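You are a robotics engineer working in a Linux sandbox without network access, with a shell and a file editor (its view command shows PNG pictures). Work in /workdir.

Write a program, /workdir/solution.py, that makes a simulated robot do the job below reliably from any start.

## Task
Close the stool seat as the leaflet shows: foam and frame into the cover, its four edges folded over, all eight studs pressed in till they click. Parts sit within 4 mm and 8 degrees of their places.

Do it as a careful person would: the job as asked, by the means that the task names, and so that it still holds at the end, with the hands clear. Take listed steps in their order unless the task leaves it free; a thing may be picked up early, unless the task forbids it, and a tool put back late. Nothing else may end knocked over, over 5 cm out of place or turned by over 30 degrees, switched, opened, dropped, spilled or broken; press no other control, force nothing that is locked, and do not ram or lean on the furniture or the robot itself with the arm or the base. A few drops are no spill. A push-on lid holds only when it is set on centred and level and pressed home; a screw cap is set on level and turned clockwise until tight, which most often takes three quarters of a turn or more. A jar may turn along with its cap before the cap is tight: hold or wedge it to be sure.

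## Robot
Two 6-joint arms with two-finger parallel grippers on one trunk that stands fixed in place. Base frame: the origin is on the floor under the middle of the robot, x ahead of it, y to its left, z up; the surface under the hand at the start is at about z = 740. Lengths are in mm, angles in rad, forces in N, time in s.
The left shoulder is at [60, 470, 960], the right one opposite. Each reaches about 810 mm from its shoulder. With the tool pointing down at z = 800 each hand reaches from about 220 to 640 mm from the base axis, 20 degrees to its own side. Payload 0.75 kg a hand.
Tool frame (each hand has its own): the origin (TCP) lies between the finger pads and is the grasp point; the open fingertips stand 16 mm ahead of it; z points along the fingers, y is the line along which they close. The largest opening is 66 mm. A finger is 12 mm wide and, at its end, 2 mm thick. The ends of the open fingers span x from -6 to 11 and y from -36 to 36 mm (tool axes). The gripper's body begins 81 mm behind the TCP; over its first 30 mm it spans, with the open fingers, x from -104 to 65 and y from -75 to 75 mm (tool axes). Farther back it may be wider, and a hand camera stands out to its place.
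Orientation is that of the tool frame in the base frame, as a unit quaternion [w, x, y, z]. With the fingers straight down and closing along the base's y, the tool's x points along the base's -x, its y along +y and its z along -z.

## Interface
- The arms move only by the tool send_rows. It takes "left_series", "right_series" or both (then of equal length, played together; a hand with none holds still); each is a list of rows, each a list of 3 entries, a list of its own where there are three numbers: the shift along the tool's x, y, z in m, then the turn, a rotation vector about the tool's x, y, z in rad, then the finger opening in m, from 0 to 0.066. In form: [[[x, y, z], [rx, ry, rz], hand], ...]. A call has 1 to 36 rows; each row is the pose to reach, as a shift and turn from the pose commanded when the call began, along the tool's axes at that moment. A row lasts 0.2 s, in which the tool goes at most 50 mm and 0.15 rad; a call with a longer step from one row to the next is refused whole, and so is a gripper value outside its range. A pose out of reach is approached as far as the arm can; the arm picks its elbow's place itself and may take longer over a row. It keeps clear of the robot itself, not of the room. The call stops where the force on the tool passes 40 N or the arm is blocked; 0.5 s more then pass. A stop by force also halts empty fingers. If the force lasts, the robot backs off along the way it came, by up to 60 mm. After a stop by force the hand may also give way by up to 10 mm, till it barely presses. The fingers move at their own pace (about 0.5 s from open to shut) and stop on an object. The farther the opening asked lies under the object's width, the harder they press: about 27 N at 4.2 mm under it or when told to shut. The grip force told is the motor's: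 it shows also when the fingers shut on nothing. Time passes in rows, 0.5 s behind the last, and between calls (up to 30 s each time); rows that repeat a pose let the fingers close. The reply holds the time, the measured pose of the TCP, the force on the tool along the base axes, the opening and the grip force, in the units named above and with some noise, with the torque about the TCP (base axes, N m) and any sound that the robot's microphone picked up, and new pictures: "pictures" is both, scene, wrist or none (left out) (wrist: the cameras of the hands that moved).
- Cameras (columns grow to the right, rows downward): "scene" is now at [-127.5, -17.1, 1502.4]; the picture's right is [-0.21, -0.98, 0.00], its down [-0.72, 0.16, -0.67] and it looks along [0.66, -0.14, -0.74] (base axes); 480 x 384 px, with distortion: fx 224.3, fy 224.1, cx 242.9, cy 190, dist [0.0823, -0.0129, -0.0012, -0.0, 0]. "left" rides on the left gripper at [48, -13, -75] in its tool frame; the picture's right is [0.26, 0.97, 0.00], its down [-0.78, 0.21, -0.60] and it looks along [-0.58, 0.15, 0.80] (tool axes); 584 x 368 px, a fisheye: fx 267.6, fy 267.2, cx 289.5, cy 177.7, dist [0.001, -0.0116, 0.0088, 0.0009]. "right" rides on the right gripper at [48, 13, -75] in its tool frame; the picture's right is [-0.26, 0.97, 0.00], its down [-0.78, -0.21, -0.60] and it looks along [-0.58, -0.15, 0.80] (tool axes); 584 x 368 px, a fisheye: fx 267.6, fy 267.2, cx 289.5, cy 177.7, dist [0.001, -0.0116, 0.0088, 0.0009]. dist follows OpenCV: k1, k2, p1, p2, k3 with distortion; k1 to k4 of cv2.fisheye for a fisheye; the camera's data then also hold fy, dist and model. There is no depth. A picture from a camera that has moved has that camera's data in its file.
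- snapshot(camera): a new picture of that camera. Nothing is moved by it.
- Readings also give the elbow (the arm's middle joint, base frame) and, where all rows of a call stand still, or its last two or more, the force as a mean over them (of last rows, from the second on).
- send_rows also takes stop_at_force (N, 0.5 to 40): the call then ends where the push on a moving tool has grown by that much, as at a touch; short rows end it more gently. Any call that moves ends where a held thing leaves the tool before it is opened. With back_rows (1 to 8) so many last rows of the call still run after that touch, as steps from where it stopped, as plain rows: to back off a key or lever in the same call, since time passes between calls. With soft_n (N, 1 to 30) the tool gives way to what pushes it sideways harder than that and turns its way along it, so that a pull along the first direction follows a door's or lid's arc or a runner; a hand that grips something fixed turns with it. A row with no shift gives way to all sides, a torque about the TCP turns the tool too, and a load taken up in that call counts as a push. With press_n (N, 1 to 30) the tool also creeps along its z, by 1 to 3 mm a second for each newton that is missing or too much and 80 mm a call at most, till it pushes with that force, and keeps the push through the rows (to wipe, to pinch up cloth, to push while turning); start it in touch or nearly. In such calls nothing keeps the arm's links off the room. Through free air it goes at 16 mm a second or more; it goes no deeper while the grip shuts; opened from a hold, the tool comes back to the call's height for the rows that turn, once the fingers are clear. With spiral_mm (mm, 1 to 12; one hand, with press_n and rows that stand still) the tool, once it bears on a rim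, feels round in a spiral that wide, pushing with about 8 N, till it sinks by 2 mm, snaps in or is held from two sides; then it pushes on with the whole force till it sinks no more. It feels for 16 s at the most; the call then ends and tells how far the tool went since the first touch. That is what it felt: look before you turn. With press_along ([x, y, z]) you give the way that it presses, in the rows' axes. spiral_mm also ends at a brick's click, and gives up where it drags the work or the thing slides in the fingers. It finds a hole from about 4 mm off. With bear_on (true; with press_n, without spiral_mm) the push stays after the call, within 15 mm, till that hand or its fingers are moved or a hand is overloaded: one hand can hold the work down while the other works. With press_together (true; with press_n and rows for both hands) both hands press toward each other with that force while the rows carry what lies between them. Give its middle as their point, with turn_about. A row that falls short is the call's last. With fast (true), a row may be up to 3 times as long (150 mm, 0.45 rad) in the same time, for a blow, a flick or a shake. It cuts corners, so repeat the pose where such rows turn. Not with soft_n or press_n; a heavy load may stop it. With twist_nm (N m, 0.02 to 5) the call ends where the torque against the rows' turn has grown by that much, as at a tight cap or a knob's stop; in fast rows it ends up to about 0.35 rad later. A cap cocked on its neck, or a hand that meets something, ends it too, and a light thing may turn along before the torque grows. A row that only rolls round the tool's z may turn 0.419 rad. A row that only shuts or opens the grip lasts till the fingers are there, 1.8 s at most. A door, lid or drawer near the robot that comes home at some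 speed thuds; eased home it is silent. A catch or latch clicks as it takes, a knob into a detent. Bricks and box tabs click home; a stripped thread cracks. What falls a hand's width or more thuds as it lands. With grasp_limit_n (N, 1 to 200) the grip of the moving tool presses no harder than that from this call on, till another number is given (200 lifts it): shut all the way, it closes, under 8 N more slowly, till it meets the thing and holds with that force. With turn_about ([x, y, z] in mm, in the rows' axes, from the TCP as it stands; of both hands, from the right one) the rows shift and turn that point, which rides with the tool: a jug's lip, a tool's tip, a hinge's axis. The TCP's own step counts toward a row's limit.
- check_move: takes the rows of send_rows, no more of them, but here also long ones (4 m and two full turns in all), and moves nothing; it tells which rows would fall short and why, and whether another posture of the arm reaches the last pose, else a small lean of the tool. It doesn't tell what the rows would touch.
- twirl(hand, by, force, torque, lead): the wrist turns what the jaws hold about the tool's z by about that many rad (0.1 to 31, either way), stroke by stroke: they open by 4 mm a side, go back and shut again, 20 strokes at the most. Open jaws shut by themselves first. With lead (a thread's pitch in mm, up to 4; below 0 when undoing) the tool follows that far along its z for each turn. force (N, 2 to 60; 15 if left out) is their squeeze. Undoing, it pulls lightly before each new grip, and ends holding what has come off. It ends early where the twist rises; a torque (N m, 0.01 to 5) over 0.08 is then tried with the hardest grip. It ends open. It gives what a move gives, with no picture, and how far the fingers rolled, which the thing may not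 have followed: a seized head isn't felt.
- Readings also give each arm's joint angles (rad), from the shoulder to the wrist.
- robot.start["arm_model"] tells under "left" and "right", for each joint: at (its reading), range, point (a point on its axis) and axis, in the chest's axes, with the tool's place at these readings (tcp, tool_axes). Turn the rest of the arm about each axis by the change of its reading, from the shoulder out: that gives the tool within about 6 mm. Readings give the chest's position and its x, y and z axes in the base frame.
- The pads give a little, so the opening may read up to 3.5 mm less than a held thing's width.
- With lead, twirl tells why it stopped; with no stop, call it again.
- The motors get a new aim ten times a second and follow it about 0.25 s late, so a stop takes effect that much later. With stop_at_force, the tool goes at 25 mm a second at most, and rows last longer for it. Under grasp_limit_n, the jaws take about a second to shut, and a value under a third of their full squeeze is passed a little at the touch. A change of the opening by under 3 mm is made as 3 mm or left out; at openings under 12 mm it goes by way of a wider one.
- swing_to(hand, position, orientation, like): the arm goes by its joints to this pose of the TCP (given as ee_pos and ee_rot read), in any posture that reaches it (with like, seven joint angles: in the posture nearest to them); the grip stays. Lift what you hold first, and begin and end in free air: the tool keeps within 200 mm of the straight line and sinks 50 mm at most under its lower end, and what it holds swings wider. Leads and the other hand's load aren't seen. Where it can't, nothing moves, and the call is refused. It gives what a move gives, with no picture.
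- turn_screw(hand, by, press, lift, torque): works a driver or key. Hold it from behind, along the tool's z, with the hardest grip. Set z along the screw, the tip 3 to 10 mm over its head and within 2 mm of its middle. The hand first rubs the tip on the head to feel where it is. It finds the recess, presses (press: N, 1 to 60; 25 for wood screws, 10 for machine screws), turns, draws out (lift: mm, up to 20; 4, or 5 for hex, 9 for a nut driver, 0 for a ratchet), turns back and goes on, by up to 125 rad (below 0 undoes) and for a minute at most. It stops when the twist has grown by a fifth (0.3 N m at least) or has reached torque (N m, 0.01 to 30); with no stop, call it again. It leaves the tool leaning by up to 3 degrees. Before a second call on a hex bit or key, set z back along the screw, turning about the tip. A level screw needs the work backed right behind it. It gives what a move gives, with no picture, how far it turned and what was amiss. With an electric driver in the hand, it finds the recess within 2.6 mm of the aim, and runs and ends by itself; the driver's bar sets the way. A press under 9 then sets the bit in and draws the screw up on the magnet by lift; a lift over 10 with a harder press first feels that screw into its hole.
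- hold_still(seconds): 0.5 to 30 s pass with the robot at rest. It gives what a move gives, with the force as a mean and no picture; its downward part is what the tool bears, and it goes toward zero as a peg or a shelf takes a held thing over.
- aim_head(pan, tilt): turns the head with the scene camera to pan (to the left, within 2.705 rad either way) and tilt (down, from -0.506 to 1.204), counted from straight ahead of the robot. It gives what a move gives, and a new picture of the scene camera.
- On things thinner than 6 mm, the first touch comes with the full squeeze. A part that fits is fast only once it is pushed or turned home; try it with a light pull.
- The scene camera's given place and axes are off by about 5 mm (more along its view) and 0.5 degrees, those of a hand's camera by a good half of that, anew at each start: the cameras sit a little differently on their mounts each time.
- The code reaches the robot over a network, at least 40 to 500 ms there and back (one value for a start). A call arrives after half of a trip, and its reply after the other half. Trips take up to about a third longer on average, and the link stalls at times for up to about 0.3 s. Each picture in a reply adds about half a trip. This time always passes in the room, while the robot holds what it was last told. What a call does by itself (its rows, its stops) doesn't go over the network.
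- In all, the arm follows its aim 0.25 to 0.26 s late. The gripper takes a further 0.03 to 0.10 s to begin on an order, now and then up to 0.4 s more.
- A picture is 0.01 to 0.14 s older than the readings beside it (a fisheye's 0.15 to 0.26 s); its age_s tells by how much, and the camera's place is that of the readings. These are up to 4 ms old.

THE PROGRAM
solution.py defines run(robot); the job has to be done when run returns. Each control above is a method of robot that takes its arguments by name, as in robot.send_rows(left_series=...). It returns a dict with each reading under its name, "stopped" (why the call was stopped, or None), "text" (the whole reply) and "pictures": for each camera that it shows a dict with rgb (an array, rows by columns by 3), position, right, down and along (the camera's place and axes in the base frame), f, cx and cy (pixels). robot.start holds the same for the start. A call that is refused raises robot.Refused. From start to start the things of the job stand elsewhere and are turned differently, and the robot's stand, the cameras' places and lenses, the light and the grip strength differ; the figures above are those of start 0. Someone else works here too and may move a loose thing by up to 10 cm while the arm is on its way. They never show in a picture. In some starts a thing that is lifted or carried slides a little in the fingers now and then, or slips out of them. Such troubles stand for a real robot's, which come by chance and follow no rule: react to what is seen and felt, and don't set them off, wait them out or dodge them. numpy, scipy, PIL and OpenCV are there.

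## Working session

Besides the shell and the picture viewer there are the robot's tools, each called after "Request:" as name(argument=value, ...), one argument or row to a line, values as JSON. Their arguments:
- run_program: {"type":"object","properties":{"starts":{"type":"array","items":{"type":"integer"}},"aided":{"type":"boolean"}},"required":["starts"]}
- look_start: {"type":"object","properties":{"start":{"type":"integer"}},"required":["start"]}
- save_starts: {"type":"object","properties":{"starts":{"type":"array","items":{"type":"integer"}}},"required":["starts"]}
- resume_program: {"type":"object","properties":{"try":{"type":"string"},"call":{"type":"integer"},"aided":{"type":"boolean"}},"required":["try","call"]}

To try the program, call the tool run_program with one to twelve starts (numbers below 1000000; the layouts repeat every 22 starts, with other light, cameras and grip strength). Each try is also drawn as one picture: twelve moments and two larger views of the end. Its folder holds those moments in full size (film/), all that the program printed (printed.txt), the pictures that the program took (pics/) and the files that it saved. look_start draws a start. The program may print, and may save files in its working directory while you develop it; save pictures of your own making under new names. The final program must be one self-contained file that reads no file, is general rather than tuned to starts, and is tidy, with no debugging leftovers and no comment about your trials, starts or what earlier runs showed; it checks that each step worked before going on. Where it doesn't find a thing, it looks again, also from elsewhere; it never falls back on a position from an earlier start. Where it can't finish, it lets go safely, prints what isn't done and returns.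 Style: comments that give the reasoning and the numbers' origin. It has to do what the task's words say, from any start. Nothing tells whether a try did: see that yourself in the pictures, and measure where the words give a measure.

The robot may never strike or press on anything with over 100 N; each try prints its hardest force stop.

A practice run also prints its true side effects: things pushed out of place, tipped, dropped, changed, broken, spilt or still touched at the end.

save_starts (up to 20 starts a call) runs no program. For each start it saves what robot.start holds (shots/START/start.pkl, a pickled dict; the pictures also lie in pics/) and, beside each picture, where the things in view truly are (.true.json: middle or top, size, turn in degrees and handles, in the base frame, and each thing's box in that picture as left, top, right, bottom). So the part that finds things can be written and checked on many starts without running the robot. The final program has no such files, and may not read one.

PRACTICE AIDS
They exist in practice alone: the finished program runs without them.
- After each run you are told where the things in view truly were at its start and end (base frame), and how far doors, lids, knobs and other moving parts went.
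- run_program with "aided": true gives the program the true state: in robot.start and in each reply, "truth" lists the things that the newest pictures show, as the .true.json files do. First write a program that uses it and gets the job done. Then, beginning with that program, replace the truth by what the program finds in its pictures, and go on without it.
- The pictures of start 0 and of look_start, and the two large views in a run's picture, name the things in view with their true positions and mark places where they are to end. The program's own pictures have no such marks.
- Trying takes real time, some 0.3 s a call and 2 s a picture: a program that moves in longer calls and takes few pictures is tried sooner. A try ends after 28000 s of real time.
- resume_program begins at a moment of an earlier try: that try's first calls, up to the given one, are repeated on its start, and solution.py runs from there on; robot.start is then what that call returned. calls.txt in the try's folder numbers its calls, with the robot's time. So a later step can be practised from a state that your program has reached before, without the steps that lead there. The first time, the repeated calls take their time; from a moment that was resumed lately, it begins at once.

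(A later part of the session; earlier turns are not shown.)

```bash
cd /workdir; cat src/10_geometry.py src/20_edges.py src/25_shapes.py
```

```text
import itertools

import cv2
import numpy as np
from scipy.ndimage import gaussian_filter1d
from scipy.spatial.distance import cdist
from scipy.spatial.transform import Rotation

DEG = np.pi / 180
TABLE = 740.0
UP = np.array([0.0, 0.0, 1.0])


class Trouble(Exception):
    """A step did not work; the message says what is wrong."""


# ---------------------------------------------------------------- geometry

def rot_y(a):
    c, s = np.cos(a), np.sin(a)
    return np.array([[c, 0, s], [0, 1, 0], [-s, 0, c]])


def rot_z(a):
    c, s = np.cos(a), np.sin(a)
    return np.array([[c, -s, 0], [s, c, 0], [0, 0, 1]])


def rot(vector):
    return cv2.Rodrigues(np.asarray(vector, float))[0]


def rot_vector(R):
    return Rotation.from_matrix(R).as_rotvec()


def unit(v):
    return v / (np.linalg.norm(v, axis=-1, keepdims=True) + 1e-12)


def wrap(a, period=2 * np.pi):
    return (a + period / 2) % period - period / 2


def heading(a):
    return np.array([np.cos(a), np.sin(a), 0.0])


def bearing(v):
    return np.arctan2(v[1], v[0])


def off_ray(points, eye, target):
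    return np.linalg.norm(np.cross(points - eye, unit(target - eye)), axis=-1)


def grid(*axes):
    return np.stack(np.meshgrid(*axes, indexing="ij"), -1).reshape(-1, len(axes))


def tool_axes(azimuth, lean=0.0):
    """Tool closing level and across the azimuth, its tips leant that way.

    With a positive lean the hand camera is on the low side of the hand."""
    return rot_z(azimuth) @ rot_y(np.pi - lean)


class Pose:
    """Axes R and origin p. pose(points) and pose * other carry into the outer frame."""

    def __init__(self, R=np.eye(3), p=(0, 0, 0)):
        self.R, self.p = R, np.array(p, float)

    def __call__(self, points):
        return np.asarray(points, float) @ self.R.T + self.p

    def __mul__(self, other):
        return Pose(self.R @ other.R, self(other.p))

    def __invert__(self):
        return Pose(self.R.T, -self.p @ self.R)

    def __add__(self, shift):
        return Pose(self.R, self.p + shift)

    def back(self, distance):
        return self + -distance * self.R[:, 2]

    def toward(self, other, share):
        turn = rot(rot_vector(other.R @ self.R.T) * share)
        return Pose(turn @ self.R, self.p + (other.p - self.p) * share)

    def apart(self, other, lever):
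        """The distance to another pose; a turn counts as the shift at a lever's end."""
        return np.linalg.norm(np.r_[other.p - self.p, lever * rot_vector(other.R @ self.R.T)])

    @property
    def yaw(self):
        return bearing(self.R[:, 0])

    @property
    def tilt(self):
        return np.arccos(np.clip(self.R[2, 2], -1, 1))


def level(x, y, yaw, z=TABLE):
    return Pose(rot_z(yaw), (x, y, z))


def pinned(R, point, place):
    """The pose with axes R that has a point of its own at a place."""
    return Pose(R, place - R @ point)


# The arm, as robot.start["arm_model"] and the readings give it: base yaw,
# shoulder, elbow and a roll-pitch-roll wrist. The left arm's yaw and rolls
# count the other way round.
SIDE = {"right": 1, "left": -1}
UPPER_ARM, UPPER_BEND = np.hypot(300, 59.55), np.arctan2(59.55, 300)
FOREARM, HAND = 300.0, 199.7


def shoulder(hand):
    return np.array([60.0, -470.0 * SIDE[hand], 960.0])


def links(hand, q):
    """Elbow, wrist, TCP, tool axes and the six joint axes."""
    s = SIDE[hand]
    base = rot_z(s * q[0])
    elbow = shoulder(hand) + base @ rot_y(q[1] + UPPER_BEND)[:, 2] * UPPER_ARM
    forearm = base @ rot_y(q[1] + q[2])
    wrist = elbow + forearm[:, 2] * FOREARM
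    rolled = forearm @ rot_z(s * q[3])
    R = rolled @ rot_y(q[4]) @ rot_z(s * q[5])
    axes = np.array([s * UP, base[:, 1], base[:, 1], s * forearm[:, 2],
                     rolled[:, 1], s * R[:, 2]])
    return elbow, wrist, wrist + R[:, 2] * HAND, R, axes


def forward(hand, q):
    p, R = links(hand, q)[2:4]
    return Pose(R, p)


def jacobian(hand, q):
    """Shift of the TCP (mm) and turn (rad) for each joint, 6 x 6."""
    elbow, wrist, p, _, axes = links(hand, q)
    pivots = np.array([shoulder(hand)] * 2 + [elbow] + [wrist] * 3)
    return np.vstack([np.cross(axes, p - pivots).T, axes.T])


def inverse(hand, tool):
    """Joint angles with the elbow up and the wrist bent down, or None."""
    s = SIDE[hand]
    w = tool.p - tool.R[:, 2] * HAND - shoulder(hand)
    d = np.linalg.norm(w)
    if not 100 < d < UPPER_ARM + FOREARM - 0.5:
        return None
    yaw, slope = np.arctan2(w[1], w[0]), np.arccos(w[2] / d)
    upper = slope - np.arccos((UPPER_ARM**2 + d * d - FOREARM**2) / (2 * UPPER_ARM * d))
    fore = slope + np.arccos((FOREARM**2 + d * d - UPPER_ARM**2) / (2 * FOREARM * d))
    M = (rot_z(yaw) @ rot_y(fore)).T @ tool.R
    return np.array([s * yaw, upper - UPPER_BEND, fore - upper + UPPER_BEND,
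                     s * np.arctan2(M[1, 2], M[0, 2]), np.arccos(np.clip(M[2, 2], -1, 1)),
                     s * np.arctan2(M[2, 1], -M[2, 0])])


def read_joints(reply, hand):
    """The joint readings (0.09 degree steps), refined by the finer TCP reading."""
    q = np.delete(np.array(reply[hand + "_joint angles"], float), 2)
    J = jacobian(hand, q)[:3]
    miss = np.array(reply[hand + "_ee_pos"]) - forward(hand, q).p
    return q + J.T @ np.linalg.solve(J @ J.T + 1e4 * np.eye(3), miss)


def sample(image, uv, how=cv2.INTER_LINEAR):
    """The grey image at pixel positions uv (..., 2); 0 outside it."""
    count = uv.size // 2
    rows = np.zeros((count // 256 + 1, 256, 2), np.float32)     # remap takes no long lists
    rows.reshape(-1, 2)[:count] = uv.reshape(-1, 2)
    return cv2.remap(image, rows, None, how).ravel()[:count].reshape(uv.shape[:-1])


class Picture:
    """A picture with its lens and its camera's pose."""

    def __init__(self, name, data):
        self.name = name
        self.rgb = np.asarray(data["rgb"], np.float32)
        # Brightness plus tint (the table's purple, the webbing's green): the grey studs
        # are dark in this, while their shadows keep the colour of what they fall on.
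        red, green, blue = np.moveaxis(cv2.GaussianBlur(self.rgb, (0, 0), 0.7), 2, 0)
        tint = np.minimum(np.abs((red + blue) / 2 - green) / (green + 30), 0.15)
        self.vivid = 0.5 * (self.rgb.max(2) + np.ptp(self.rgb, axis=2)) + 650 * tint
        self.fisheye = data["model"] == "fisheye"
        self.f = np.array([data["f"], data["fy"]])
        self.c = np.array([data["cx"], data["cy"]])
        self.k = np.array(data["dist"], float)
        u, _, v = np.linalg.svd(np.array([data["right"], data["down"], data["along"]]).T)
        self.camera = self.told = Pose(u @ v, data["position"])
        self.q = self.gap = None                            # of the hand that took it
        self.free = np.ones(self.rgb.shape[:2], np.uint8)   # 0 where the robot hides the room

    def pixels(self, X):
        """Pixels of points given in the camera's axes."""
        k = self.k
        if self.fisheye:
            r = np.hypot(X[..., 0], X[..., 1]) + 1e-9
            t = np.minimum(np.arctan2(r, X[..., 2]), 1.5)
            scale = t * np.polyval([k[3], k[2], k[1], k[0], 1], t * t) / r
            return X[..., :2] * scale[..., None] * self.f + self.c
        xy = X[..., :2] / np.maximum(X[..., 2:], 1.0)
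        x, y = xy[..., 0], xy[..., 1]
        r2 = np.minimum(x * x + y * y, 4.0)
        m = 1 + r2 * (k[0] + r2 * (k[1] + r2 * k[4]))
        return np.stack([x * m + 2 * k[2] * x * y + k[3] * (r2 + 2 * x * x),
                         y * m + k[2] * (r2 + 2 * y * y) + 2 * k[3] * x * y], -1) * self.f + self.c

    def project(self, X):
        return self.pixels((~self.camera)(X))

    def scale(self, X):
        """Pixels for a millimetre at these points."""
        return self.f[0] / np.linalg.norm(X - self.camera.p, axis=-1)

    def shows(self, X):
        return sample(self.free, self.project(X), cv2.INTER_NEAREST) > 0


# ---------------------------------------------------------------- fitting outlines to pictures

class Outline:
    """Points on the edges of a thing: place, tangent, the way to the darker side, the
    normal of the face that has to be seen for the edge to count, and a part's number."""

    def __init__(self, points, tangents, darker, normals, part=-1):
        self.points, self.tangents, self.darker, self.normals = self.vectors = [
            np.broadcast_to(np.asarray(a, float), np.shape(points))
            for a in (points, tangents, darker, normals)]
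        self.part = np.broadcast_to(part, len(points))

    def moved(self, pose):
        return Outline(pose(self.points), *(a @ pose.R.T for a in self.vectors[1:]), self.part)

    def only(self, keep):
        return Outline(*(a[keep] for a in self.vectors), self.part[keep])


def joined(outlines, part=None):
    outlines = list(outlines)
    return Outline(*(np.vstack(a) for a in zip(*(o.vectors for o in outlines))),
                   np.concatenate([o.part for o in outlines]) if part is None else part)


def quarter(k):
    return Pose(rot_z(k * np.pi / 2))


def line(a, b, darker, normal=UP, step=6.0, inset=3.0):
    a, b = np.array(a, float), np.array(b, float)
    length = np.linalg.norm(b - a)
    s = np.linspace(inset, length - inset, max(2, int(length / step)))
    return Outline(a + s[:, None] * unit(b - a), unit(b - a), darker, normal)


def rectangle(half, z, darker, inset, normal=UP):
    """darker is +1 for outside and -1 for inside; the normal is that of the side at +x."""
    return joined(line([half[k % 2], -half[1 - k % 2], z], [half[k % 2], half[1 - k % 2], z],
                       [darker, 0, 0], normal, inset=inset).moved(quarter(k)) for k in range(4))


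def hole(centre, radius, count, normal=UP):
    out = np.array([heading(a) for a in np.arange(count) * 2 * np.pi / count])
    return Outline(out * radius + centre, np.cross(UP, out), -out, normal)


def find_edges(pic, grey, outline, reach, free):
    """Looks across each point of an outline (camera axes) for the step to darker.

    Gives which points are in view, which have a step, its pixel and the way across."""
    X = outline.points
    uv = pic.pixels(X)
    along = unit(pic.pixels(X + 0.5 * outline.tangents) - uv)
    across = np.stack([-along[:, 1], along[:, 0]], 1)
    across *= np.sign(((pic.pixels(X + 0.5 * outline.darker) - uv) * across).sum(1))[:, None]
    s = np.arange(-reach - 2, reach + 2.01, 0.5)
    grid = uv[:, None] + s[:, None] * across[:, None]
    profile = sum(sample(grey, grid + k * along[:, None]) for k in (-1, 0, 1)) / 3
    open_view = sample(free, grid, cv2.INTER_NEAREST) > 0
    fall = -2 * gaussian_filter1d(profile, 1.6, axis=1, order=1) * open_view
    fall[:, :3] = fall[:, -3:] = 0
    n = np.arange(len(X))
    i = (fall * np.exp(-0.5 * (s / reach) ** 2)).argmax(1)
    for _ in range(3):                      # from the weighted peak to the true one
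        i = np.clip(i, 1, len(s) - 2)
        i = i + (fall[n, i + 1] > fall[n, i]) - 1 * (fall[n, i - 1] > fall[n, i])
    i = np.clip(i, 1, len(s) - 2)
    a, b, c = fall[n, i - 1], fall[n, i], fall[n, i + 1]
    offset = s[i] + 0.25 * (a - c) / np.minimum(a - 2 * b + c, -1e-6)
    seen = open_view[:, len(s) // 2] & ((unit(X) * outline.normals).sum(1) < -0.12)
    # The grain gives slopes of 1 to 2 grey levels a pixel; real edges give over 10.
    found = seen & (b > 5) & (a > 0) & (c > 0) & (np.abs(offset) <= reach)
    return seen, found, uv + across * offset[:, None], across


class Fit:
    """Fits the pose of an outline to a picture's edges, within shrinking reaches (px).

    It may be off the expected pose by so many mm along and degrees about its own axes.
    A warp (points, part, *values) may also change its shape, by values of the sizes in `play`.
    One more number takes up the glare, by which bright faces look up to 0.5 px too large."""

    def __init__(self, pic, grey, outline, expected, reaches, mm, degrees,
                 free=None, start=None, warp=None, play=()):
        free = pic.free if free is None else free
        origin = ~pic.camera * expected
        spread = np.r_[np.broadcast_to(mm, 3), np.broadcast_to(degrees, 3) * DEG, 0.3, play]

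        def pose(x):
            return origin * Pose(rot(x[3:6]), x[:3])

        def points(x):
            return pose(x)(warp(outline.points, outline.part, *x[7:]) if warp else outline.points)

        def misses(x):
            return (((pic.pixels(points(x)) - uv) * across).sum(1) + x[6])[found]

        x = np.zeros(len(spread)) if start is None else start
        for reach in reaches:
            now = Outline(points(x), *outline.moved(pose(x)).vectors[1:])
            seen, found, uv, across = find_edges(pic, grey, now, reach, free)
            scatter = max(0.25, reach / 6)
            for _ in range(3):
                r = misses(x)
                J = np.array([misses(x + 1e-3 * e) - r for e in np.diag(spread)]).T / 1e-3
                w = 1 / (scatter**2 + r * r)                # Cauchy weights
                x = x - spread * np.linalg.solve(J.T * w @ J + np.eye(len(x)), J.T @ (w * r) + x / spread)
        self.x, self.surprise = x, ((x / spread) ** 2).sum()
        self.relative, self.pose = pose(x), pic.camera * pose(x)
        self.points, self.part, self.uv, self.across = points(x), outline.part, uv, across
        self.seen, self.good = seen, found.copy()
        self.good[found] = np.abs(misses(x)) < 0.8
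        self.count = int(self.good.sum())
        self.share = self.count / max(seen.sum(), 1)


def search(pic, grey, outline, around, span, turns, cell, best):
    """The likeliest poses of an outline within span (x, y) of a pose, in that pose's plane.

    The picture is laid out as top views, one for each height in the outline, and
    the fall in brightness across the outline is summed for every place and turn."""
    pad = int(np.abs(outline.points[:, :2]).max() * 1.42 / cell) + 2
    nx, ny = (2 * int(s / cell) + 1 for s in span)
    xs, ys = (cell * (np.arange(n + 2 * pad) - pad - n // 2) for n in (nx, ny))
    grey = cv2.GaussianBlur(grey, (0, 0), 1.5 if pic.fisheye else 0.5)
    levels = np.round(outline.points[:, 2] / 5) * 5
    falls = {}
    for z in np.unique(levels):
        uv = pic.project(around(grid(xs, ys, [z]))).reshape(len(xs), len(ys), 2)
        free = cv2.erode(sample(pic.free, uv, cv2.INTER_NEAREST), np.ones((3, 3), np.uint8))
        fall = -np.array(np.gradient(sample(grey, uv)))
        fall *= free / (np.hypot(*fall) + 12)       # all clear edges count alike
        falls[z] = [cv2.GaussianBlur(f, (0, 0), 0.9) for f in fall]
    scores = np.zeros((len(turns), nx, ny), np.float32)
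    for score, turn in zip(scores, turns):
        turned = outline.moved(Pose(rot_z(turn)))
        cells = np.round(turned.points[:, :2] / cell).astype(int) + pad
        ways = unit(turned.darker[:, :2]).astype(np.float32)
        for (i, j), way, z in zip(cells[::2], ways[::2], levels[::2]):
            for k in (0, 1):
                score += way[k] * falls[z][k][i:i + nx, j:j + ny]
    poses = []
    for _ in range(best):
        k, i, j = np.unravel_index(scores.argmax(), scores.shape)
        poses.append(around * level(xs[i + pad], ys[j + pad], turns[k], 0))
        scores[np.abs(wrap(turns - turns[k], np.pi)) < 7 * DEG,
               max(i - 3, 0):i + 4, max(j - 3, 0):j + 4] = -1e9
    return poses


# ---------------------------------------------------------------- the parts
# All sizes are measured in the hand cameras' pictures. A part's own x runs along
# its longer side, and its origin lies under its middle.

RIM = 49.0                      # height of the cover's wall, where the edges hinge
HINGE = (141.0, 126.0)          # of the short (0, 2) and the long edges (1, 3)
OPEN = 134 * DEG                # an edge as it lies at first
SEATS = {"foam": 4.0, "frame": 44.0}    # the heights at which they lie in the cover
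FRAME_TOP, SEAT_TOP = 64.0, 68.0        # the frame's upper face, and a folded edge's
WINDOW = (81.0, 71.0)           # half the frame's opening; the webbing is at its bottom
SIZES = {"foam": (135, 120, 40), "frame": (136, 121, 20), "block": (90, 20, 24)}
HOLES = np.array([(x * a, y * b, 0.0) for x, y in ((70, 102), (117, 58)) for b in (1, -1) for a in (1, -1)])
EDGE_HOLES = (4, 6), (0, 1), (5, 7), (2, 3)
OUT = np.array([1.0, 0.0, 0.0])
INSIDE = 4                      # the part number of what is not outline; the edges have 0 to 3

FOAM = joined([rectangle(SIZES["foam"], 40, 1, 14), joined([hole([x, 0, 40], 23, 32) for x in (37, -37)], INSIDE)])
FRAME_MIDDLE = joined([rectangle(WINDOW, 20, -1, 8)] + [hole(c + 20 * UP, 3.4, 8) for c in HOLES], INSIDE)
FRAME = joined([rectangle(SIZES["frame"], 20, 1, 10), FRAME_MIDDLE])
EYELET, EYELET_HOLE = (hole([0, 0, 0], radius, 40) for radius in (7.25, 4.7))
BLOCK = rectangle(SIZES["block"], 24, 1, 3)
# The leaflet is an A3 board that leans back by 30 degrees; its origin is under its front edge.
LEAFLET = joined([line([2, -210, 4], [2, 210, 4], -OUT, step=12),
                  line([150, -210, 261], [150, 210, 261], OUT, step=12),
                  line([2, 210, 4], [150, 210, 261], [0, 1, 0], step=14),
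                  line([2, -210, 4], [150, -210, 261], [0, -1, 0], step=14)])
OUTLINES = {"foam": FOAM, "frame": FRAME, "block": BLOCK, "leaflet": LEAFLET}
# Weights of red, green and blue: wood is red against the table, but less blue than the cover.
COLOURS = {"cover": (0.33, 0, 0.67), "block": (1.2, 0, -0.8), "eyelet": (-1, 0, 2)}


def frame_shifted(points, part, x, y, turn):
    return np.where((part == INSIDE)[:, None], level(x, y, turn, 0)(points), points)


def squashed(points, part, share):
    return points * [1 - share, 1, 1]


def edge_outline(k, folded):
    """Cover edge k: it rises 14 mm from the hinge, then runs 41.5 mm inward."""
    half, spacing = ((84.7, 58), (99.8, 70))[k % 2]
    if folded:      # its upper face with the eyelets' dark rings, and its fold against the table
        z = SEAT_TOP - RIM
        parts = [line([-39, -half, z], [-39, half, z], -OUT, step=8),
                 line([-1, -half - 22, z - 0.7], [-1, half + 22, z - 0.7], OUT, -OUT, step=10)]
        parts += [hole([-24, s * spacing, z + 0.2], 7.25, 16) for s in (1, -1)]
    else:           # its lower face with the mitres and the eyelets' holes
        parts = [line([-41.5, -half, 13.9], [-41.5, half, 13.9], -OUT, -UP)]
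        for s in (1, -1):
            parts += [line([-41.5, s * half, 13.9], [-15.5, s * (half + 26), 13.9], [-1, s, 0], -UP, 4),
                      hole([-26.4, s * spacing, 13.9], 4.9, 10, -UP)]
    return joined(parts, k).moved(quarter(k) * Pose(rot_y(0 if folded else OPEN), [HINGE[k % 2], 0, RIM]))


def finger_outline(gap):
    """The three edges by which the hand camera sees each fingertip, in tool axes."""
    parts = []
    for s in (1, -1):
        far, near, outer = ([x, s * (gap / 2 + y), 16] for x, y in ((-1.7, 0), (7.8, 0), (7.8, 2.3)))
        parts += [line(far, np.add(far, [-10.7, s * 2.9, -30]), [0, s, 0], -UP, 2.6, 4.5),
                  line(far, near, [0, s, -0.2], -UP, 1.5, 1.5),
                  line(outer, np.add(outer, [5.2, s * 10.5, -25]), [-1, 0, -0.5], -UP, 2.2, 4)]
    return joined(parts)


def finger_hulls(gap):
    """Corners of each finger's blade and of its root, in tool axes."""
    blade = [(x, y, 16) for x in (-1.7, 7.8) for y in (0, 2.3)]
    heel = [(x, y, -44) for x in (-23.2, 20.3) for y in (5.9, 27.4)]
    root = [(x, y, z) for x in (-24, 26) for y in (6, 44) for z in (-42, -74)]
    return [(np.array(hull, float) + [0, gap / 2, 0]) * [1, s, 1]
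            for hull in (blade + heel, root) for s in (1, -1)]


TIP = np.array([3.0, 0.0, 16.0])        # midway between the fingertips' ends, in tool axes
PINCH = np.array([3.0, 0.0, 12.0])      # where they take a stud's head
```

```bash
cd /workdir; cat src/27_studs.py src/30_map.py src/40_room.py src/50_arm.py
```

```text
# ---------------------------------------------------------------- seeing studs
# A stud's origin is the middle of its head, and its pin points along its -z.

def turned_shape(profile):
    return np.array([r * heading(a) + z * UP for r, z in profile for a in np.arange(36) * 10 * DEG])


STUD_HEAD = turned_shape([(8.5, 7), (10, 4.4), (10, -5.2)])
STUD_PIN = turned_shape([(3.1, -5.2), (2.9, -18.7), (1.6, -21)])
STUD_BALLS = np.array([(0, 0, 0.5, 10.5), (0, 0, -12, 3.5), (0, 0, -18, 3.5)])
PIN_TIP = np.array([0.0, 0.0, -21.0])
SUNK = SEAT_TOP + 6.0           # the origin's height in the cover, with the head on the eyelet
# How a stud can rest (tilt, its origin's height): on its pin, on pin and rim, on its side, on its head.
RESTS = ((0, 21.0), (62, 11.3), (90, 10.0), (180, 7.0))
LEANING = ((0, 17.0), (42, 12.0))       # with its pin in an eyelet, but not in the frame
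ON_BLOCK = ((0, 5.2),)                  # with its head on a block, and its pin in a hole or over the edge
RING = np.array([heading(a)[:2] for a in np.arange(12) * 30 * DEG])


def silhouette(pic, stud):
    """The outline of a stud, in its own axes, as the picture's camera sees it."""
    shapes = STUD_HEAD, STUD_PIN
    pixels = [pic.project(stud(shape)).astype(np.float32) for shape in shapes]
    rings = [cv2.convexHull(uv, returnPoints=False)[:, 0] for uv in pixels]
    parts = []
    for k, (shape, uv, ring) in enumerate(zip(shapes, pixels, rings)):
        closed = np.r_[ring, ring[0]]
        along = np.r_[0, np.cumsum(np.linalg.norm(np.diff(uv[closed], axis=0), axis=1))]
        s = np.linspace(0, along[-1], (40, 24)[k], endpoint=False)
        points, ahead, behind = (np.array([np.interp(s + d, along, c, period=along[-1])
                                           for c in shape[closed].T]).T for d in (0, 0.7, -0.7))
        part = Outline(points, unit(ahead - behind), unit(shape.mean(0) - points),
                       unit((~stud)(pic.camera.p)), k)
        other = pixels[1 - k][rings[1 - k]]         # where head and pin overlap there is no edge
        parts.append(part.only(np.array([cv2.pointPolygonTest(other, (float(u), float(v)), True) < -1.5
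                                         for u, v in pic.project(stud(points))])))
    return joined(parts)


def fit_stud(pic, stud, mm, degrees, reach=4.0, pin=True):
    """Fits a stud whose outline is within reach (mm) of the expected one.

    A stud in full view scores about 45; shadows and corners stay under 20."""
    px = pic.scale(stud.p)
    around = np.median(sample(pic.vivid, pic.project(stud.p) + 15 * px * RING))
    grey = pic.vivid * np.clip(150 / (around + 1), 1, 4)        # dim places count alike
    fit = None
    for reaches in (np.maximum(np.array([1, 0.7, 0.4, 0]) * reach * px, 2), (2, 2)):
        outline = silhouette(pic, fit.pose if fit else stud)    # it changes with the pose
        fit = Fit(pic, grey, outline.only(pin | (outline.part == 0)), stud, reaches, mm, degrees,
                  start=fit.x if fit else None)
    fit.score = fit.count - 0.5 * (fit.seen.sum() - fit.count) - fit.surprise
    return fit


def dark_spots(pic, points):
    """Those points at which the picture has a dark disc of a head's size, best first.

    Each comes with the share of its rim that steps up to a brighter surround."""
    uv, rim = pic.project(points)[:, None], 10 * pic.scale(points)[:, None, None] * RING
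    light = np.log(cv2.GaussianBlur(pic.vivid, (0, 0), 0.7) + 3)
    inside = sample(light, uv + 0.75 * rim)
    step = sample(light, uv + 1.35 * rim) - np.maximum(inside, np.sort(inside, 1)[:, -3:-2])
    shares = (np.tanh(step / 0.3) * sample(pic.free, uv + 1.35 * rim, cv2.INTER_NEAREST)).mean(1)
    points, shares = points[shares > 0.4], shares[shares > 0.4]
    while len(shares):
        best = shares.argmax()
        yield points[best], shares[best]
        others = np.linalg.norm(points - points[best], axis=1) > 13
        points, shares = points[others], shares[others]


def along_ray(pic, stud, spot):
    """The stud, moved at its height to where the camera sees the spot."""
    ray = spot - pic.camera.p
    return Pose(stud.R, pic.camera.p + ray * (stud.p[2] - pic.camera.p[2]) / ray[2])


def make_out_stud(pic, spot, floor, rests):
    """The best fit of a stud to a dark spot, among the ways in which it can rest."""
    def pin_shade(stud):
        uv, px = pic.project(stud(np.outer([0, -13, -16, -19], UP))), pic.scale(stud.p)
        aside = 6 * px * unit(uv[-1] - uv[0])[::-1] * [-1, 1]
        left, middle, right = (sample(pic.vivid, uv + k * aside) for k in (-1, 0, 1))
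        return (np.minimum(left, right) - middle)[np.linalg.norm(uv - uv[0], axis=1) > 11.5 * px].sum()

    fits = []
    for tilt, height in rests:
        # Where no pin shows, the first turn wins: the pin points away behind the head.
        turns = bearing(pic.camera.p - spot) + np.arange(24 if 0 < tilt < 180 else 1) * 15 * DEG
        stud = max((along_ray(pic, Pose(rot_z(turn) @ rot_y(tilt * DEG), (floor + height) * UP), spot)
                    for turn in turns), key=pin_shade)
        fits.append(fit_stud(pic, stud, 4, [12 if len(turns) > 1 else 3, 3, 0.01], pin=height > 6))
        fits[-1].score -= 5 * (tilt == 62)      # it barely balances so
    return max(fits, key=lambda fit: fit.score)


# ---------------------------------------------------------------- self-calibration

# The readings are off by a steady angle in each joint (most in the wrist), by a
# little sag under the hand's weight, and by the camera's seat on the hand. These
# are the sizes to expect: 6 offsets, 4 sags (rad per m of lever), 3 + 3 for the seat.
ARM_SPREAD = np.r_[np.array([2, 1, 1, 3, 2, 3]) * DEG, np.array([0.5, 0.5, 4, 2]) * DEG,
                   [4.0] * 3, [0.4 * DEG] * 3]
SCENE_SPREAD = np.r_[[6.0] * 3, [0.5 * DEG] * 3]
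THING_SPREAD = np.array([40.0, 40.0, 0.3])
SLACK = np.r_[[0.4] * 3, [0.1 * DEG] * 3]       # what this model leaves unexplained


def joint_error(hand, q, values):
    error = values[:6].copy()
    error[1:5] -= values[6:10] * jacobian(hand, q)[2, 1:5] / 1000
    return error


class Sighting:
    """Where a camera saw a thing on the table, or its own fingers (key None), and how surely."""

    def __init__(self, pic, fit, key):
        self.name, self.told, self.q = pic.name, pic.told, pic.q
        self.keys = (pic.name,) if key is None else (pic.name, key)
        self.relative, self.at, self.trust = fit.relative, None, 1.0
        X, across = fit.points[fit.good], fit.across[fit.good]
        uv = pic.pixels(X)
        slope = np.array([((pic.pixels(X + 0.01 * e) - uv) * across).sum(1) / 0.01
                          for e in np.eye(3)]).T
        J = np.c_[slope, np.cross(X, slope), np.ones(len(X))]
        miss = ((uv - fit.uv[fit.good]) * across).sum(1)
        # Neighbouring edge points err together, so each counts as 0.5 px only.
        doubt = np.linalg.inv(J.T @ J / 0.25 + np.diag(np.r_[[50.0] * 3, [0.3] * 3, 0.3] ** -2))
        self.best = -(doubt @ J.T @ miss / 0.25)[:6]
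        self.weight = np.linalg.inv(np.linalg.cholesky(doubt[:6, :6] + np.diag(SLACK**2)))

    def misses(self, chart, values):
        if len(self.keys) == 1:
            expected = ~chart.seat(self.name, values)
        else:
            expected = ~chart.camera(self.name, self.told, self.q, values[:-3]) * level(*values[-3:])
        miss = expected * ~self.relative
        return self.weight @ (np.r_[miss.p, rot_vector(miss.R)] - self.best)


class Map:
    """Estimates the arms' errors, the cameras' seats and the things' poses together.

    Each sighting ties a camera to a thing; all are solved by least squares."""

    def __init__(self, start):
        self.values, self.priors, self.seats, self.sightings = {}, {}, {}, []
        self.add("scene", np.zeros(6), SCENE_SPREAD)
        for hand in SIDE:
            self.add(hand, np.zeros(16), ARM_SPREAD)
            camera = Picture(hand, start["pictures"][hand]).told
            self.seats[hand] = ~forward(hand, read_joints(start, hand)) * camera

    def add(self, key, values, spread):
        self.values[key] = np.array(values, float)
        self.priors[key] = np.array(values, float), np.array(spread, float)

    def true_joints(self, hand, q):
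        return q + joint_error(hand, q, self.values[hand])

    def read_joints(self, hand, q):
        return q - joint_error(hand, q - self.values[hand][:6], self.values[hand])

    def seat(self, hand, values=None):
        """The camera's pose in tool axes."""
        values = self.values[hand] if values is None else values
        return Pose(rot(values[13:16]) @ self.seats[hand].R, self.seats[hand].p + values[10:13])

    def camera(self, name, told, q, values):
        if name == "scene":
            return Pose(rot(values[3:]) @ told.R, told.p + values[:3])
        return forward(name, q + joint_error(name, q, values)) * self.seat(name, values)

    def correct(self, pic):
        pic.camera = self.camera(pic.name, pic.told, pic.q, self.values[pic.name])
        return pic

    def note(self, pic, fit, key=None):
        if key is not None and key not in self.values:
            self.add(key, [*fit.pose.p[:2], fit.pose.yaw], THING_SPREAD)
        self.sightings.append(Sighting(pic, fit, key))
        self.solve()
        self.correct(pic)

    def forget_since(self, count):
        del self.sightings[count:]
        self.solve()

    def solve(self):
        keys = list(self.values)
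        ends = np.cumsum([len(self.values[k]) for k in keys])
        where = {k: np.arange(e - len(self.values[k]), e) for k, e in zip(keys, ends)}
        prior, spread = (np.concatenate([self.priors[k][i] for k in keys]) for i in (0, 1))
        x = np.concatenate([self.values[k] for k in keys])
        for _ in range(6):
            H, g = np.diag(spread ** -2.0), (x - prior) / spread**2
            for s in self.sightings:
                i = np.concatenate([where[k] for k in s.keys])
                if s.at is None or np.abs((x[i] - s.at) / spread[i]).max() > 0.15:
                    s.at, s.r = x[i], s.misses(self, x[i])
                    steps = spread[i] * 1e-4
                    s.J = np.array([s.misses(self, x[i] + e) - s.r
                                    for e in np.diag(steps)]).T / steps
                    r = s.r
                else:                                   # a sighting far off counts less
                    r = s.r + s.J @ (x[i] - s.at)
                    s.trust = 1 / (1 + r @ r / 40)
                H[np.ix_(i, i)] += s.trust * s.J.T @ s.J
                g[i] += s.trust * s.J.T @ r
            x = x - np.linalg.solve(H, g)
        for k in keys:
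            self.values[k] = x[where[k]]


# ---------------------------------------------------------------- keeping clear

JOINT_LOW = np.array([-3.05, -1.815, 0.035, -3.05, 0.0, -3.05])
JOINT_HIGH = np.array([3.05, 1.222, 3.107, 3.05, 2.2, 3.05])
# Kept in hand at the joints' ends: the readings' error, a straight elbow, a straight wrist.
JOINT_SPARE_LOW = np.array([0.1, 0.1, 0.42, 0.1, 0.2, 0.1])
JOINT_SPARE_HIGH = np.array([0.1, 0.04, 0.2, 0.1, 0.08, 0.1])
JOINT_REACH = np.array([600, 600, 450, 200, 200, 100])      # mm that the hand moves for a rad


def within_range(q):
    return (q is not None and (q > JOINT_LOW + JOINT_SPARE_LOW).all()
            and (q < JOINT_HIGH - JOINT_SPARE_HIGH).all())


def awkward(q):
    """Near a straight elbow or wrist, small moves of the hand need large ones of the joints."""
    return 4 * max(1.1 - q[2], 0) ** 2 + 8 * max(0.8 - q[4], 0) ** 2 + 0.1 * (q[3] ** 2 + q[5] ** 2)


def hand_balls(hand, gap):
    """The gripper as balls (x, y, z, radius) in tool axes; the first 20 are the fingers."""
    finger = np.array([(0, 1.2, 14.5, 1.6), (6.2, 1.2, 14.5, 1.6), (-2, 3.5, 7, 3), (7, 3.5, 7, 3),
                       (-5, 6.5, -4, 5), (7.5, 6.5, -4, 5), (-8, 10.5, -20, 7.5), (8, 10.5, -20, 7.5),
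                       (-12, 16, -40, 12), (10, 16, -40, 12)]) + [0, gap / 2, 0, 0]
    roots = np.array([(x, gap / 2 + 22, -62, 18) for x in (-8, 8)])
    rail = [(x, y, -94, 18) for x in (-14, 14) for y in (-60, -30, 0, 30, 60)]
    body = [(51, 13 * SIDE[hand], -85, 19), (-80, 0, -112, 31), (-45, 0, -112, 31),
            (0, 0, -130, 37), (0, 0, -165, 37), (0, 0, -HAND, 42)]
    mirror = [1, -1, 1, 1]
    return np.vstack([finger, finger * mirror, roots, roots * mirror, rail, body])


def moved_balls(balls, pose):
    return np.c_[pose(balls[:, :3]), balls[:, 3]]


def arm_balls(hand, q, tool_balls):
    elbow, wrist, p, R, _ = links(hand, q)
    forearm = wrist + np.outer(np.linspace(0.17, 1, 6), elbow - wrist)
    return np.vstack([moved_balls(tool_balls, Pose(R, p)), np.c_[forearm, np.full(6, 45)]])


def slab_balls(size):
    """Balls that fill a part of a half length, half width and height."""
    x, y, r = size[0], size[1], size[2] / 2
    return grid(np.linspace(r - x, x - r, 9), np.linspace(r - y, y - r, 8), [r], [r])


def box(pose, low, high):
    """A box (middle, half sizes, axes) between two corners in the axes of a pose."""
    low, high = np.array(low, float), np.array(high, float)
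    return pose((low + high) / 2), (high - low) / 2, pose.R


class Obstacles:
    def __init__(self, boxes, balls):
        self.middles, self.halves, self.axes = (np.array(part) for part in zip(*boxes))
        self.balls = np.vstack([np.zeros((1, 4))] + balls)

    def local(self, points):
        return (points[None] - self.middles[:, None]) @ self.axes

    def gaps(self, balls):
        """From each of these balls to the nearest obstacle; negative where they overlap."""
        beyond = np.abs(self.local(balls[:, :3])) - self.halves[:, None]
        to_boxes = np.linalg.norm(np.maximum(beyond, 0), axis=2) + np.minimum(beyond.max(2), 0)
        to_balls = cdist(balls[:, :3], self.balls[:, :3]) - self.balls[:, 3]
        return np.minimum(to_boxes.min(0), to_balls.min(1)) - balls[:, 3]

    def hide(self, eye, points):
        """Which of the points an eye cannot see."""
        start = self.local(eye[None])
        way = self.local(points) - start + 1e-9
        low, high = ((s * self.halves[:, None] - start) / way for s in (-1, 1))
        enter, leave = np.minimum(low, high).max(2), np.maximum(low, high).min(2)
        hidden = (np.maximum(enter, 0) < np.minimum(leave, 1)).any(0)
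        ways, to_balls = points - eye, self.balls[:, :3] - eye
        along = np.clip(ways @ to_balls.T / (ways**2).sum(1)[:, None], 0, 1)
        apart = np.linalg.norm(along[..., None] * ways[:, None] - to_balls, axis=2)
        return hidden | (apart < self.balls[:, 3]).any(1)


FLOOR = level(0, 0, 0)
TABLE_TOP = box(FLOOR, (-500, -1500, -300), (1500, 1500, 0))
# The robot's own base plate, the post of its head and the feet of its arms.
PLATE = 183.0
TRUNK = [box(FLOOR, (-400, -640, 0), (PLATE, 640, 97)), box(FLOOR, (-260, -70, 0), (-60, 70, 560))]
TRUNK += [box(level(60, -470 * s, 0), (-110, -85, 0), (75, 85, 270)) for s in (1, -1)]


# ---------------------------------------------------------------- moving an arm

# N m per rad, from the force read against how far a command lay beyond the table.
STIFFNESS = np.array([220.0, 220.0, 220.0, 60.0, 60.0, 60.0])


def friction_lag(hand, q, way):
    """By how much each joint rests off its command after moving that way (+1, -1).

    Measured in free air. The shoulder's friction grows with the lever of the hand's weight."""
    _, wrist, _, R, _ = links(hand, q)
    lever = np.hypot(*(wrist + 90 * R[:, 2] - shoulder(hand))[:2]) / 1000
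    falling = np.array([0.17, 0.2 + 4.7 * lever, 0.65, 0.2, 0.4, 0.2])
    rising = np.array([-0.17, 0.25, -0.05, -0.2, -0.1, -0.2])
    return (rising + falling + way * (rising - falling)) / 2 * DEG


class Arm:
    """Moves one arm in true coordinates, making up for its errors and its friction."""

    def __init__(self, robot, hand, chart):
        self.robot, self.hand, self.map = robot, hand, chart
        self.gap = 66.0
        self.holds = None                       # the name of its load
        self.gripped = self.held = None         # the load's pose in tool axes, at first and now
        self.trials = 0                         # how often this load has been started on its way
        self.snaps = 0                          # studs heard to snap in, less those heard to pop out
        self.take(robot.start)
        self.aim = self.read.copy()             # the joints as last commanded
        self.way = np.zeros(6)                  # how each joint last moved
        self.sag = np.zeros(6)                  # lag beyond the friction's, as under a load

    def take(self, reply):
        self.reply = reply
        self.read = read_joints(reply, self.hand)
        self.width = reply[self.hand + "_finger_gap"]
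        self.force = np.array(reply[self.hand + "_force"], float)
        heard = str(reply.get("heard"))
        self.snaps += heard.count("snap") - heard.count("pop")

    @property
    def q(self):
        return self.map.true_joints(self.hand, self.read)

    @property
    def pose(self):
        return forward(self.hand, self.q)

    def balls(self, loaded=True):
        """The hand and its load, in tool axes."""
        balls = hand_balls(self.hand, max(self.gap, self.width))
        if self.holds and loaded:
            load = STUD_BALLS if self.holds == "stud" else slab_balls(SIZES[self.holds])
            balls = np.vstack([balls, moved_balls(load, self.held)])
        return balls

    def joints(self, tool):
        q = inverse(self.hand, tool)
        if q is None:
            raise Trouble("a place is out of the %s arm's reach" % self.hand)
        return q

    def send(self, aims, **options):
        """Plays commanded joint angles as rows."""
        steps = []
        for a, b in zip([self.aim] + aims, aims):       # a row may go 50 mm and 0.15 rad
            size = forward(self.hand, a).apart(forward(self.hand, b), 333) / 45
            steps += list(np.linspace(a, b, int(size) + 2)[1:])
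        for first in range(0, len(steps), 36):
            part, origin = steps[first:first + 36], ~forward(self.hand, self.aim)
            rows = [[(step.p / 1000).tolist(), rot_vector(step.R).tolist(), self.gap / 1000]
                    for step in (origin * forward(self.hand, a) for a in part)]
            self.take(self.robot.send_rows(**{self.hand + "_series": rows}, **options))
            self.aim = self.read.copy() if self.reply["stopped"] else part[-1].copy()
            if self.holds and self.width < 8:           # all that is carried is over 14 mm wide
                lost, self.holds = self.holds, None
                raise Trouble("the %s has slipped out of the fingers" % lost)
            if self.reply["stopped"]:
                raise Trouble("the %s arm was stopped: %s" % (self.hand, self.reply["stopped"]))

    def resync(self):
        """Rows count from the last command, which is known for sure only after a swing."""
        tool = forward(self.hand, self.aim)
        x, y, z, w = Rotation.from_matrix(tool.R).as_quat()
        self.take(self.robot.swing_to(hand=self.hand, position=tool.p.tolist(), orientation=[w, x, y, z],
                                      like=np.insert(self.aim, 2, 0).tolist()))
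        self.sag[:] = 0

    def grip(self, gap):
        """Sets the fingers, letting go of any load, and tells where they stop."""
        self.holds = None
        if gap != self.gap:
            self.gap = float(gap)
            self.send([self.aim] * 3)
        return self.width

    def carry(self, name, pose):
        self.holds, self.trials = name, 0
        self.gripped = self.held = ~self.pose * pose

    def follow(self, path, pace=28.0, free=True):
        """Leads the joints along a path of true angles, at `pace` mm a row.

        A joint stays put while its command lies within its friction band, so each
        command stands at that end of the band towards which the joint is to move.
        What lag is left in free air is made up for in the next move."""
        goals = np.array([self.read] + [self.map.read_joints(self.hand, q) for q in path])
        moves = np.array([jacobian(self.hand, (a + b) / 2) @ (b - a) for a, b in zip(goals, goals[1:])])
        lengths = np.maximum(np.linalg.norm(moves[:, :3], axis=1), 330 * np.linalg.norm(moves[:, 3:], axis=1))
        along = np.r_[0, np.cumsum(lengths + 1e-6)]
        count = int(along[-1] / pace) + 1
        speeds = np.r_[0.35, 0.7, np.ones(count - 1), 0.7, 0.35] if along[-1] > 12 else np.ones(count)
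        before, aim, aims = self.read, self.aim, []
        for s in np.cumsum(speeds) / speeds.sum() * along[-1]:
            goal = np.array([np.interp(s, along, g) for g in goals.T])
            moving = np.abs(goal - before) > 0.03 * DEG
            self.way = np.where(moving, np.sign(goal - before), self.way)
            before = np.where(moving, goal, before)
            aim = np.where(moving, goal - friction_lag(self.hand, goal, self.way) - self.sag, aim)
            aims.append(aim)
        moved = np.abs(aim - self.aim) > 1e-9
        self.send(aims + [aim] * int(along[-1] < 60))      # a row more lets it come to rest
        if free:
            lag = self.read - self.aim - friction_lag(self.hand, self.read, self.way)
            self.sag += moved * (0.3 if along[-1] > 100 else 0.7) * (lag - self.sag)

    def go(self, *tools, pace=15.0, free=True):
        """Moves the tool in straight lines from pose to pose."""
        path = []
        for a, b in zip((self.pose,) + tools, tools):
            path += [self.joints(a.toward(b, s)) for s in np.linspace(0, 1, int(a.apart(b, 170) / 10) + 2)[1:]]
        self.follow(path, pace, free)

    def settle(self, tool, within=1.2, point=TIP, degrees=2.0):
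        """Corrects in free air until a point of the tool is that near its place, and its axes too."""
        for _ in range(2):
            if np.linalg.norm(rot_vector(tool.R @ self.pose.R.T)) > degrees * DEG:
                self.follow([self.joints(tool)], 6)
        for _ in range(8):
            miss = tool(point) - self.pose(point)
            if np.linalg.norm(miss) < within:
                break
            self.creep(point, self.pose(point) + miss * min(0.8, 4 / np.linalg.norm(miss)))

    def reach(self, tool, pace=12.0, **options):
        self.go(tool, pace=pace)
        self.settle(tool, **options)

    def creep(self, point, place):
        """A small step of a point of the tool, by the three big joints alone.

        The wrist's joints answer small steps with jumps of half a degree. A joint that
        turns back crosses only so much of its friction band as cannot make it overshoot."""
        now, J = self.pose, jacobian(self.hand, self.q)
        J = J[:3] + np.cross(J[3:].T, now.R @ point).T
        step = np.r_[np.linalg.solve(J[:, :3], place - now(point)), 0, 0, 0]
        step *= np.abs(step) > 0.03 * DEG
        before, self.way = self.way, np.where(step != 0, np.sign(step), self.way)
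        band = friction_lag(self.hand, self.read, before) - friction_lag(self.hand, self.read, self.way)
        self.send(list(np.linspace(self.aim, self.aim + step + band * [0.5, 0.9, 0.5, 0, 0, 0], 3)[1:]))

    def nudge(self, shift):
        """Shifts the command itself, which in contact changes the push."""
        self.send(list(np.linspace(self.aim, self.joints(forward(self.hand, self.aim) + shift), 3)[1:]))

    def drive(self, tool, pace):
        """Goes to a pose against a load, adding to the command what the joints give."""
        way = unit(tool.p - self.pose.p)
        self.go(tool, pace=pace, free=False)
        for _ in range(5):
            short = (tool(TIP) - self.pose(TIP)) @ way
            if short < 1.5 or self.force @ way < -30:
                break
            self.nudge(min(short + 1, 8) * way)

    def push(self, force):
        """Adds a force (N) at the fingertips, by winding each joint up as far as that takes."""
        J = jacobian(self.hand, self.q)
        step = (J[:3].T + np.cross(J[3:].T, self.pose.R @ TIP)) @ force / 1000 / STIFFNESS
        self.send([self.aim + step / 2, self.aim + step])

    def look(self, margin=4):
        """A picture from the hand at rest, with the fingers masked."""
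        self.send([self.aim] * 2, pictures="wrist")
        pic = Picture(self.hand, self.reply["pictures"][self.hand])
        pic.q, pic.gap = self.read, self.width
        return self.mask(self.map.correct(pic), margin)

    def mask(self, pic, margin):
        pic.free = np.zeros_like(pic.free)
        cv2.circle(pic.free, tuple(int(c) for c in pic.c), 272, 1, -1)      # the fisheye's disc
        for hull in finger_hulls(pic.gap):
            edges = np.concatenate([np.linspace(a, b, 5) for a, b in itertools.combinations(hull, 2)])
            uv = pic.pixels((~self.map.seat(self.hand))(edges))
            cv2.fillConvexPoly(pic.free, cv2.convexHull(np.round(uv).astype(np.int32)), 0)
        pic.free = cv2.erode(pic.free, cv2.getStructuringElement(cv2.MORPH_ELLIPSE, (2 * margin + 1,) * 2))
        return pic
```

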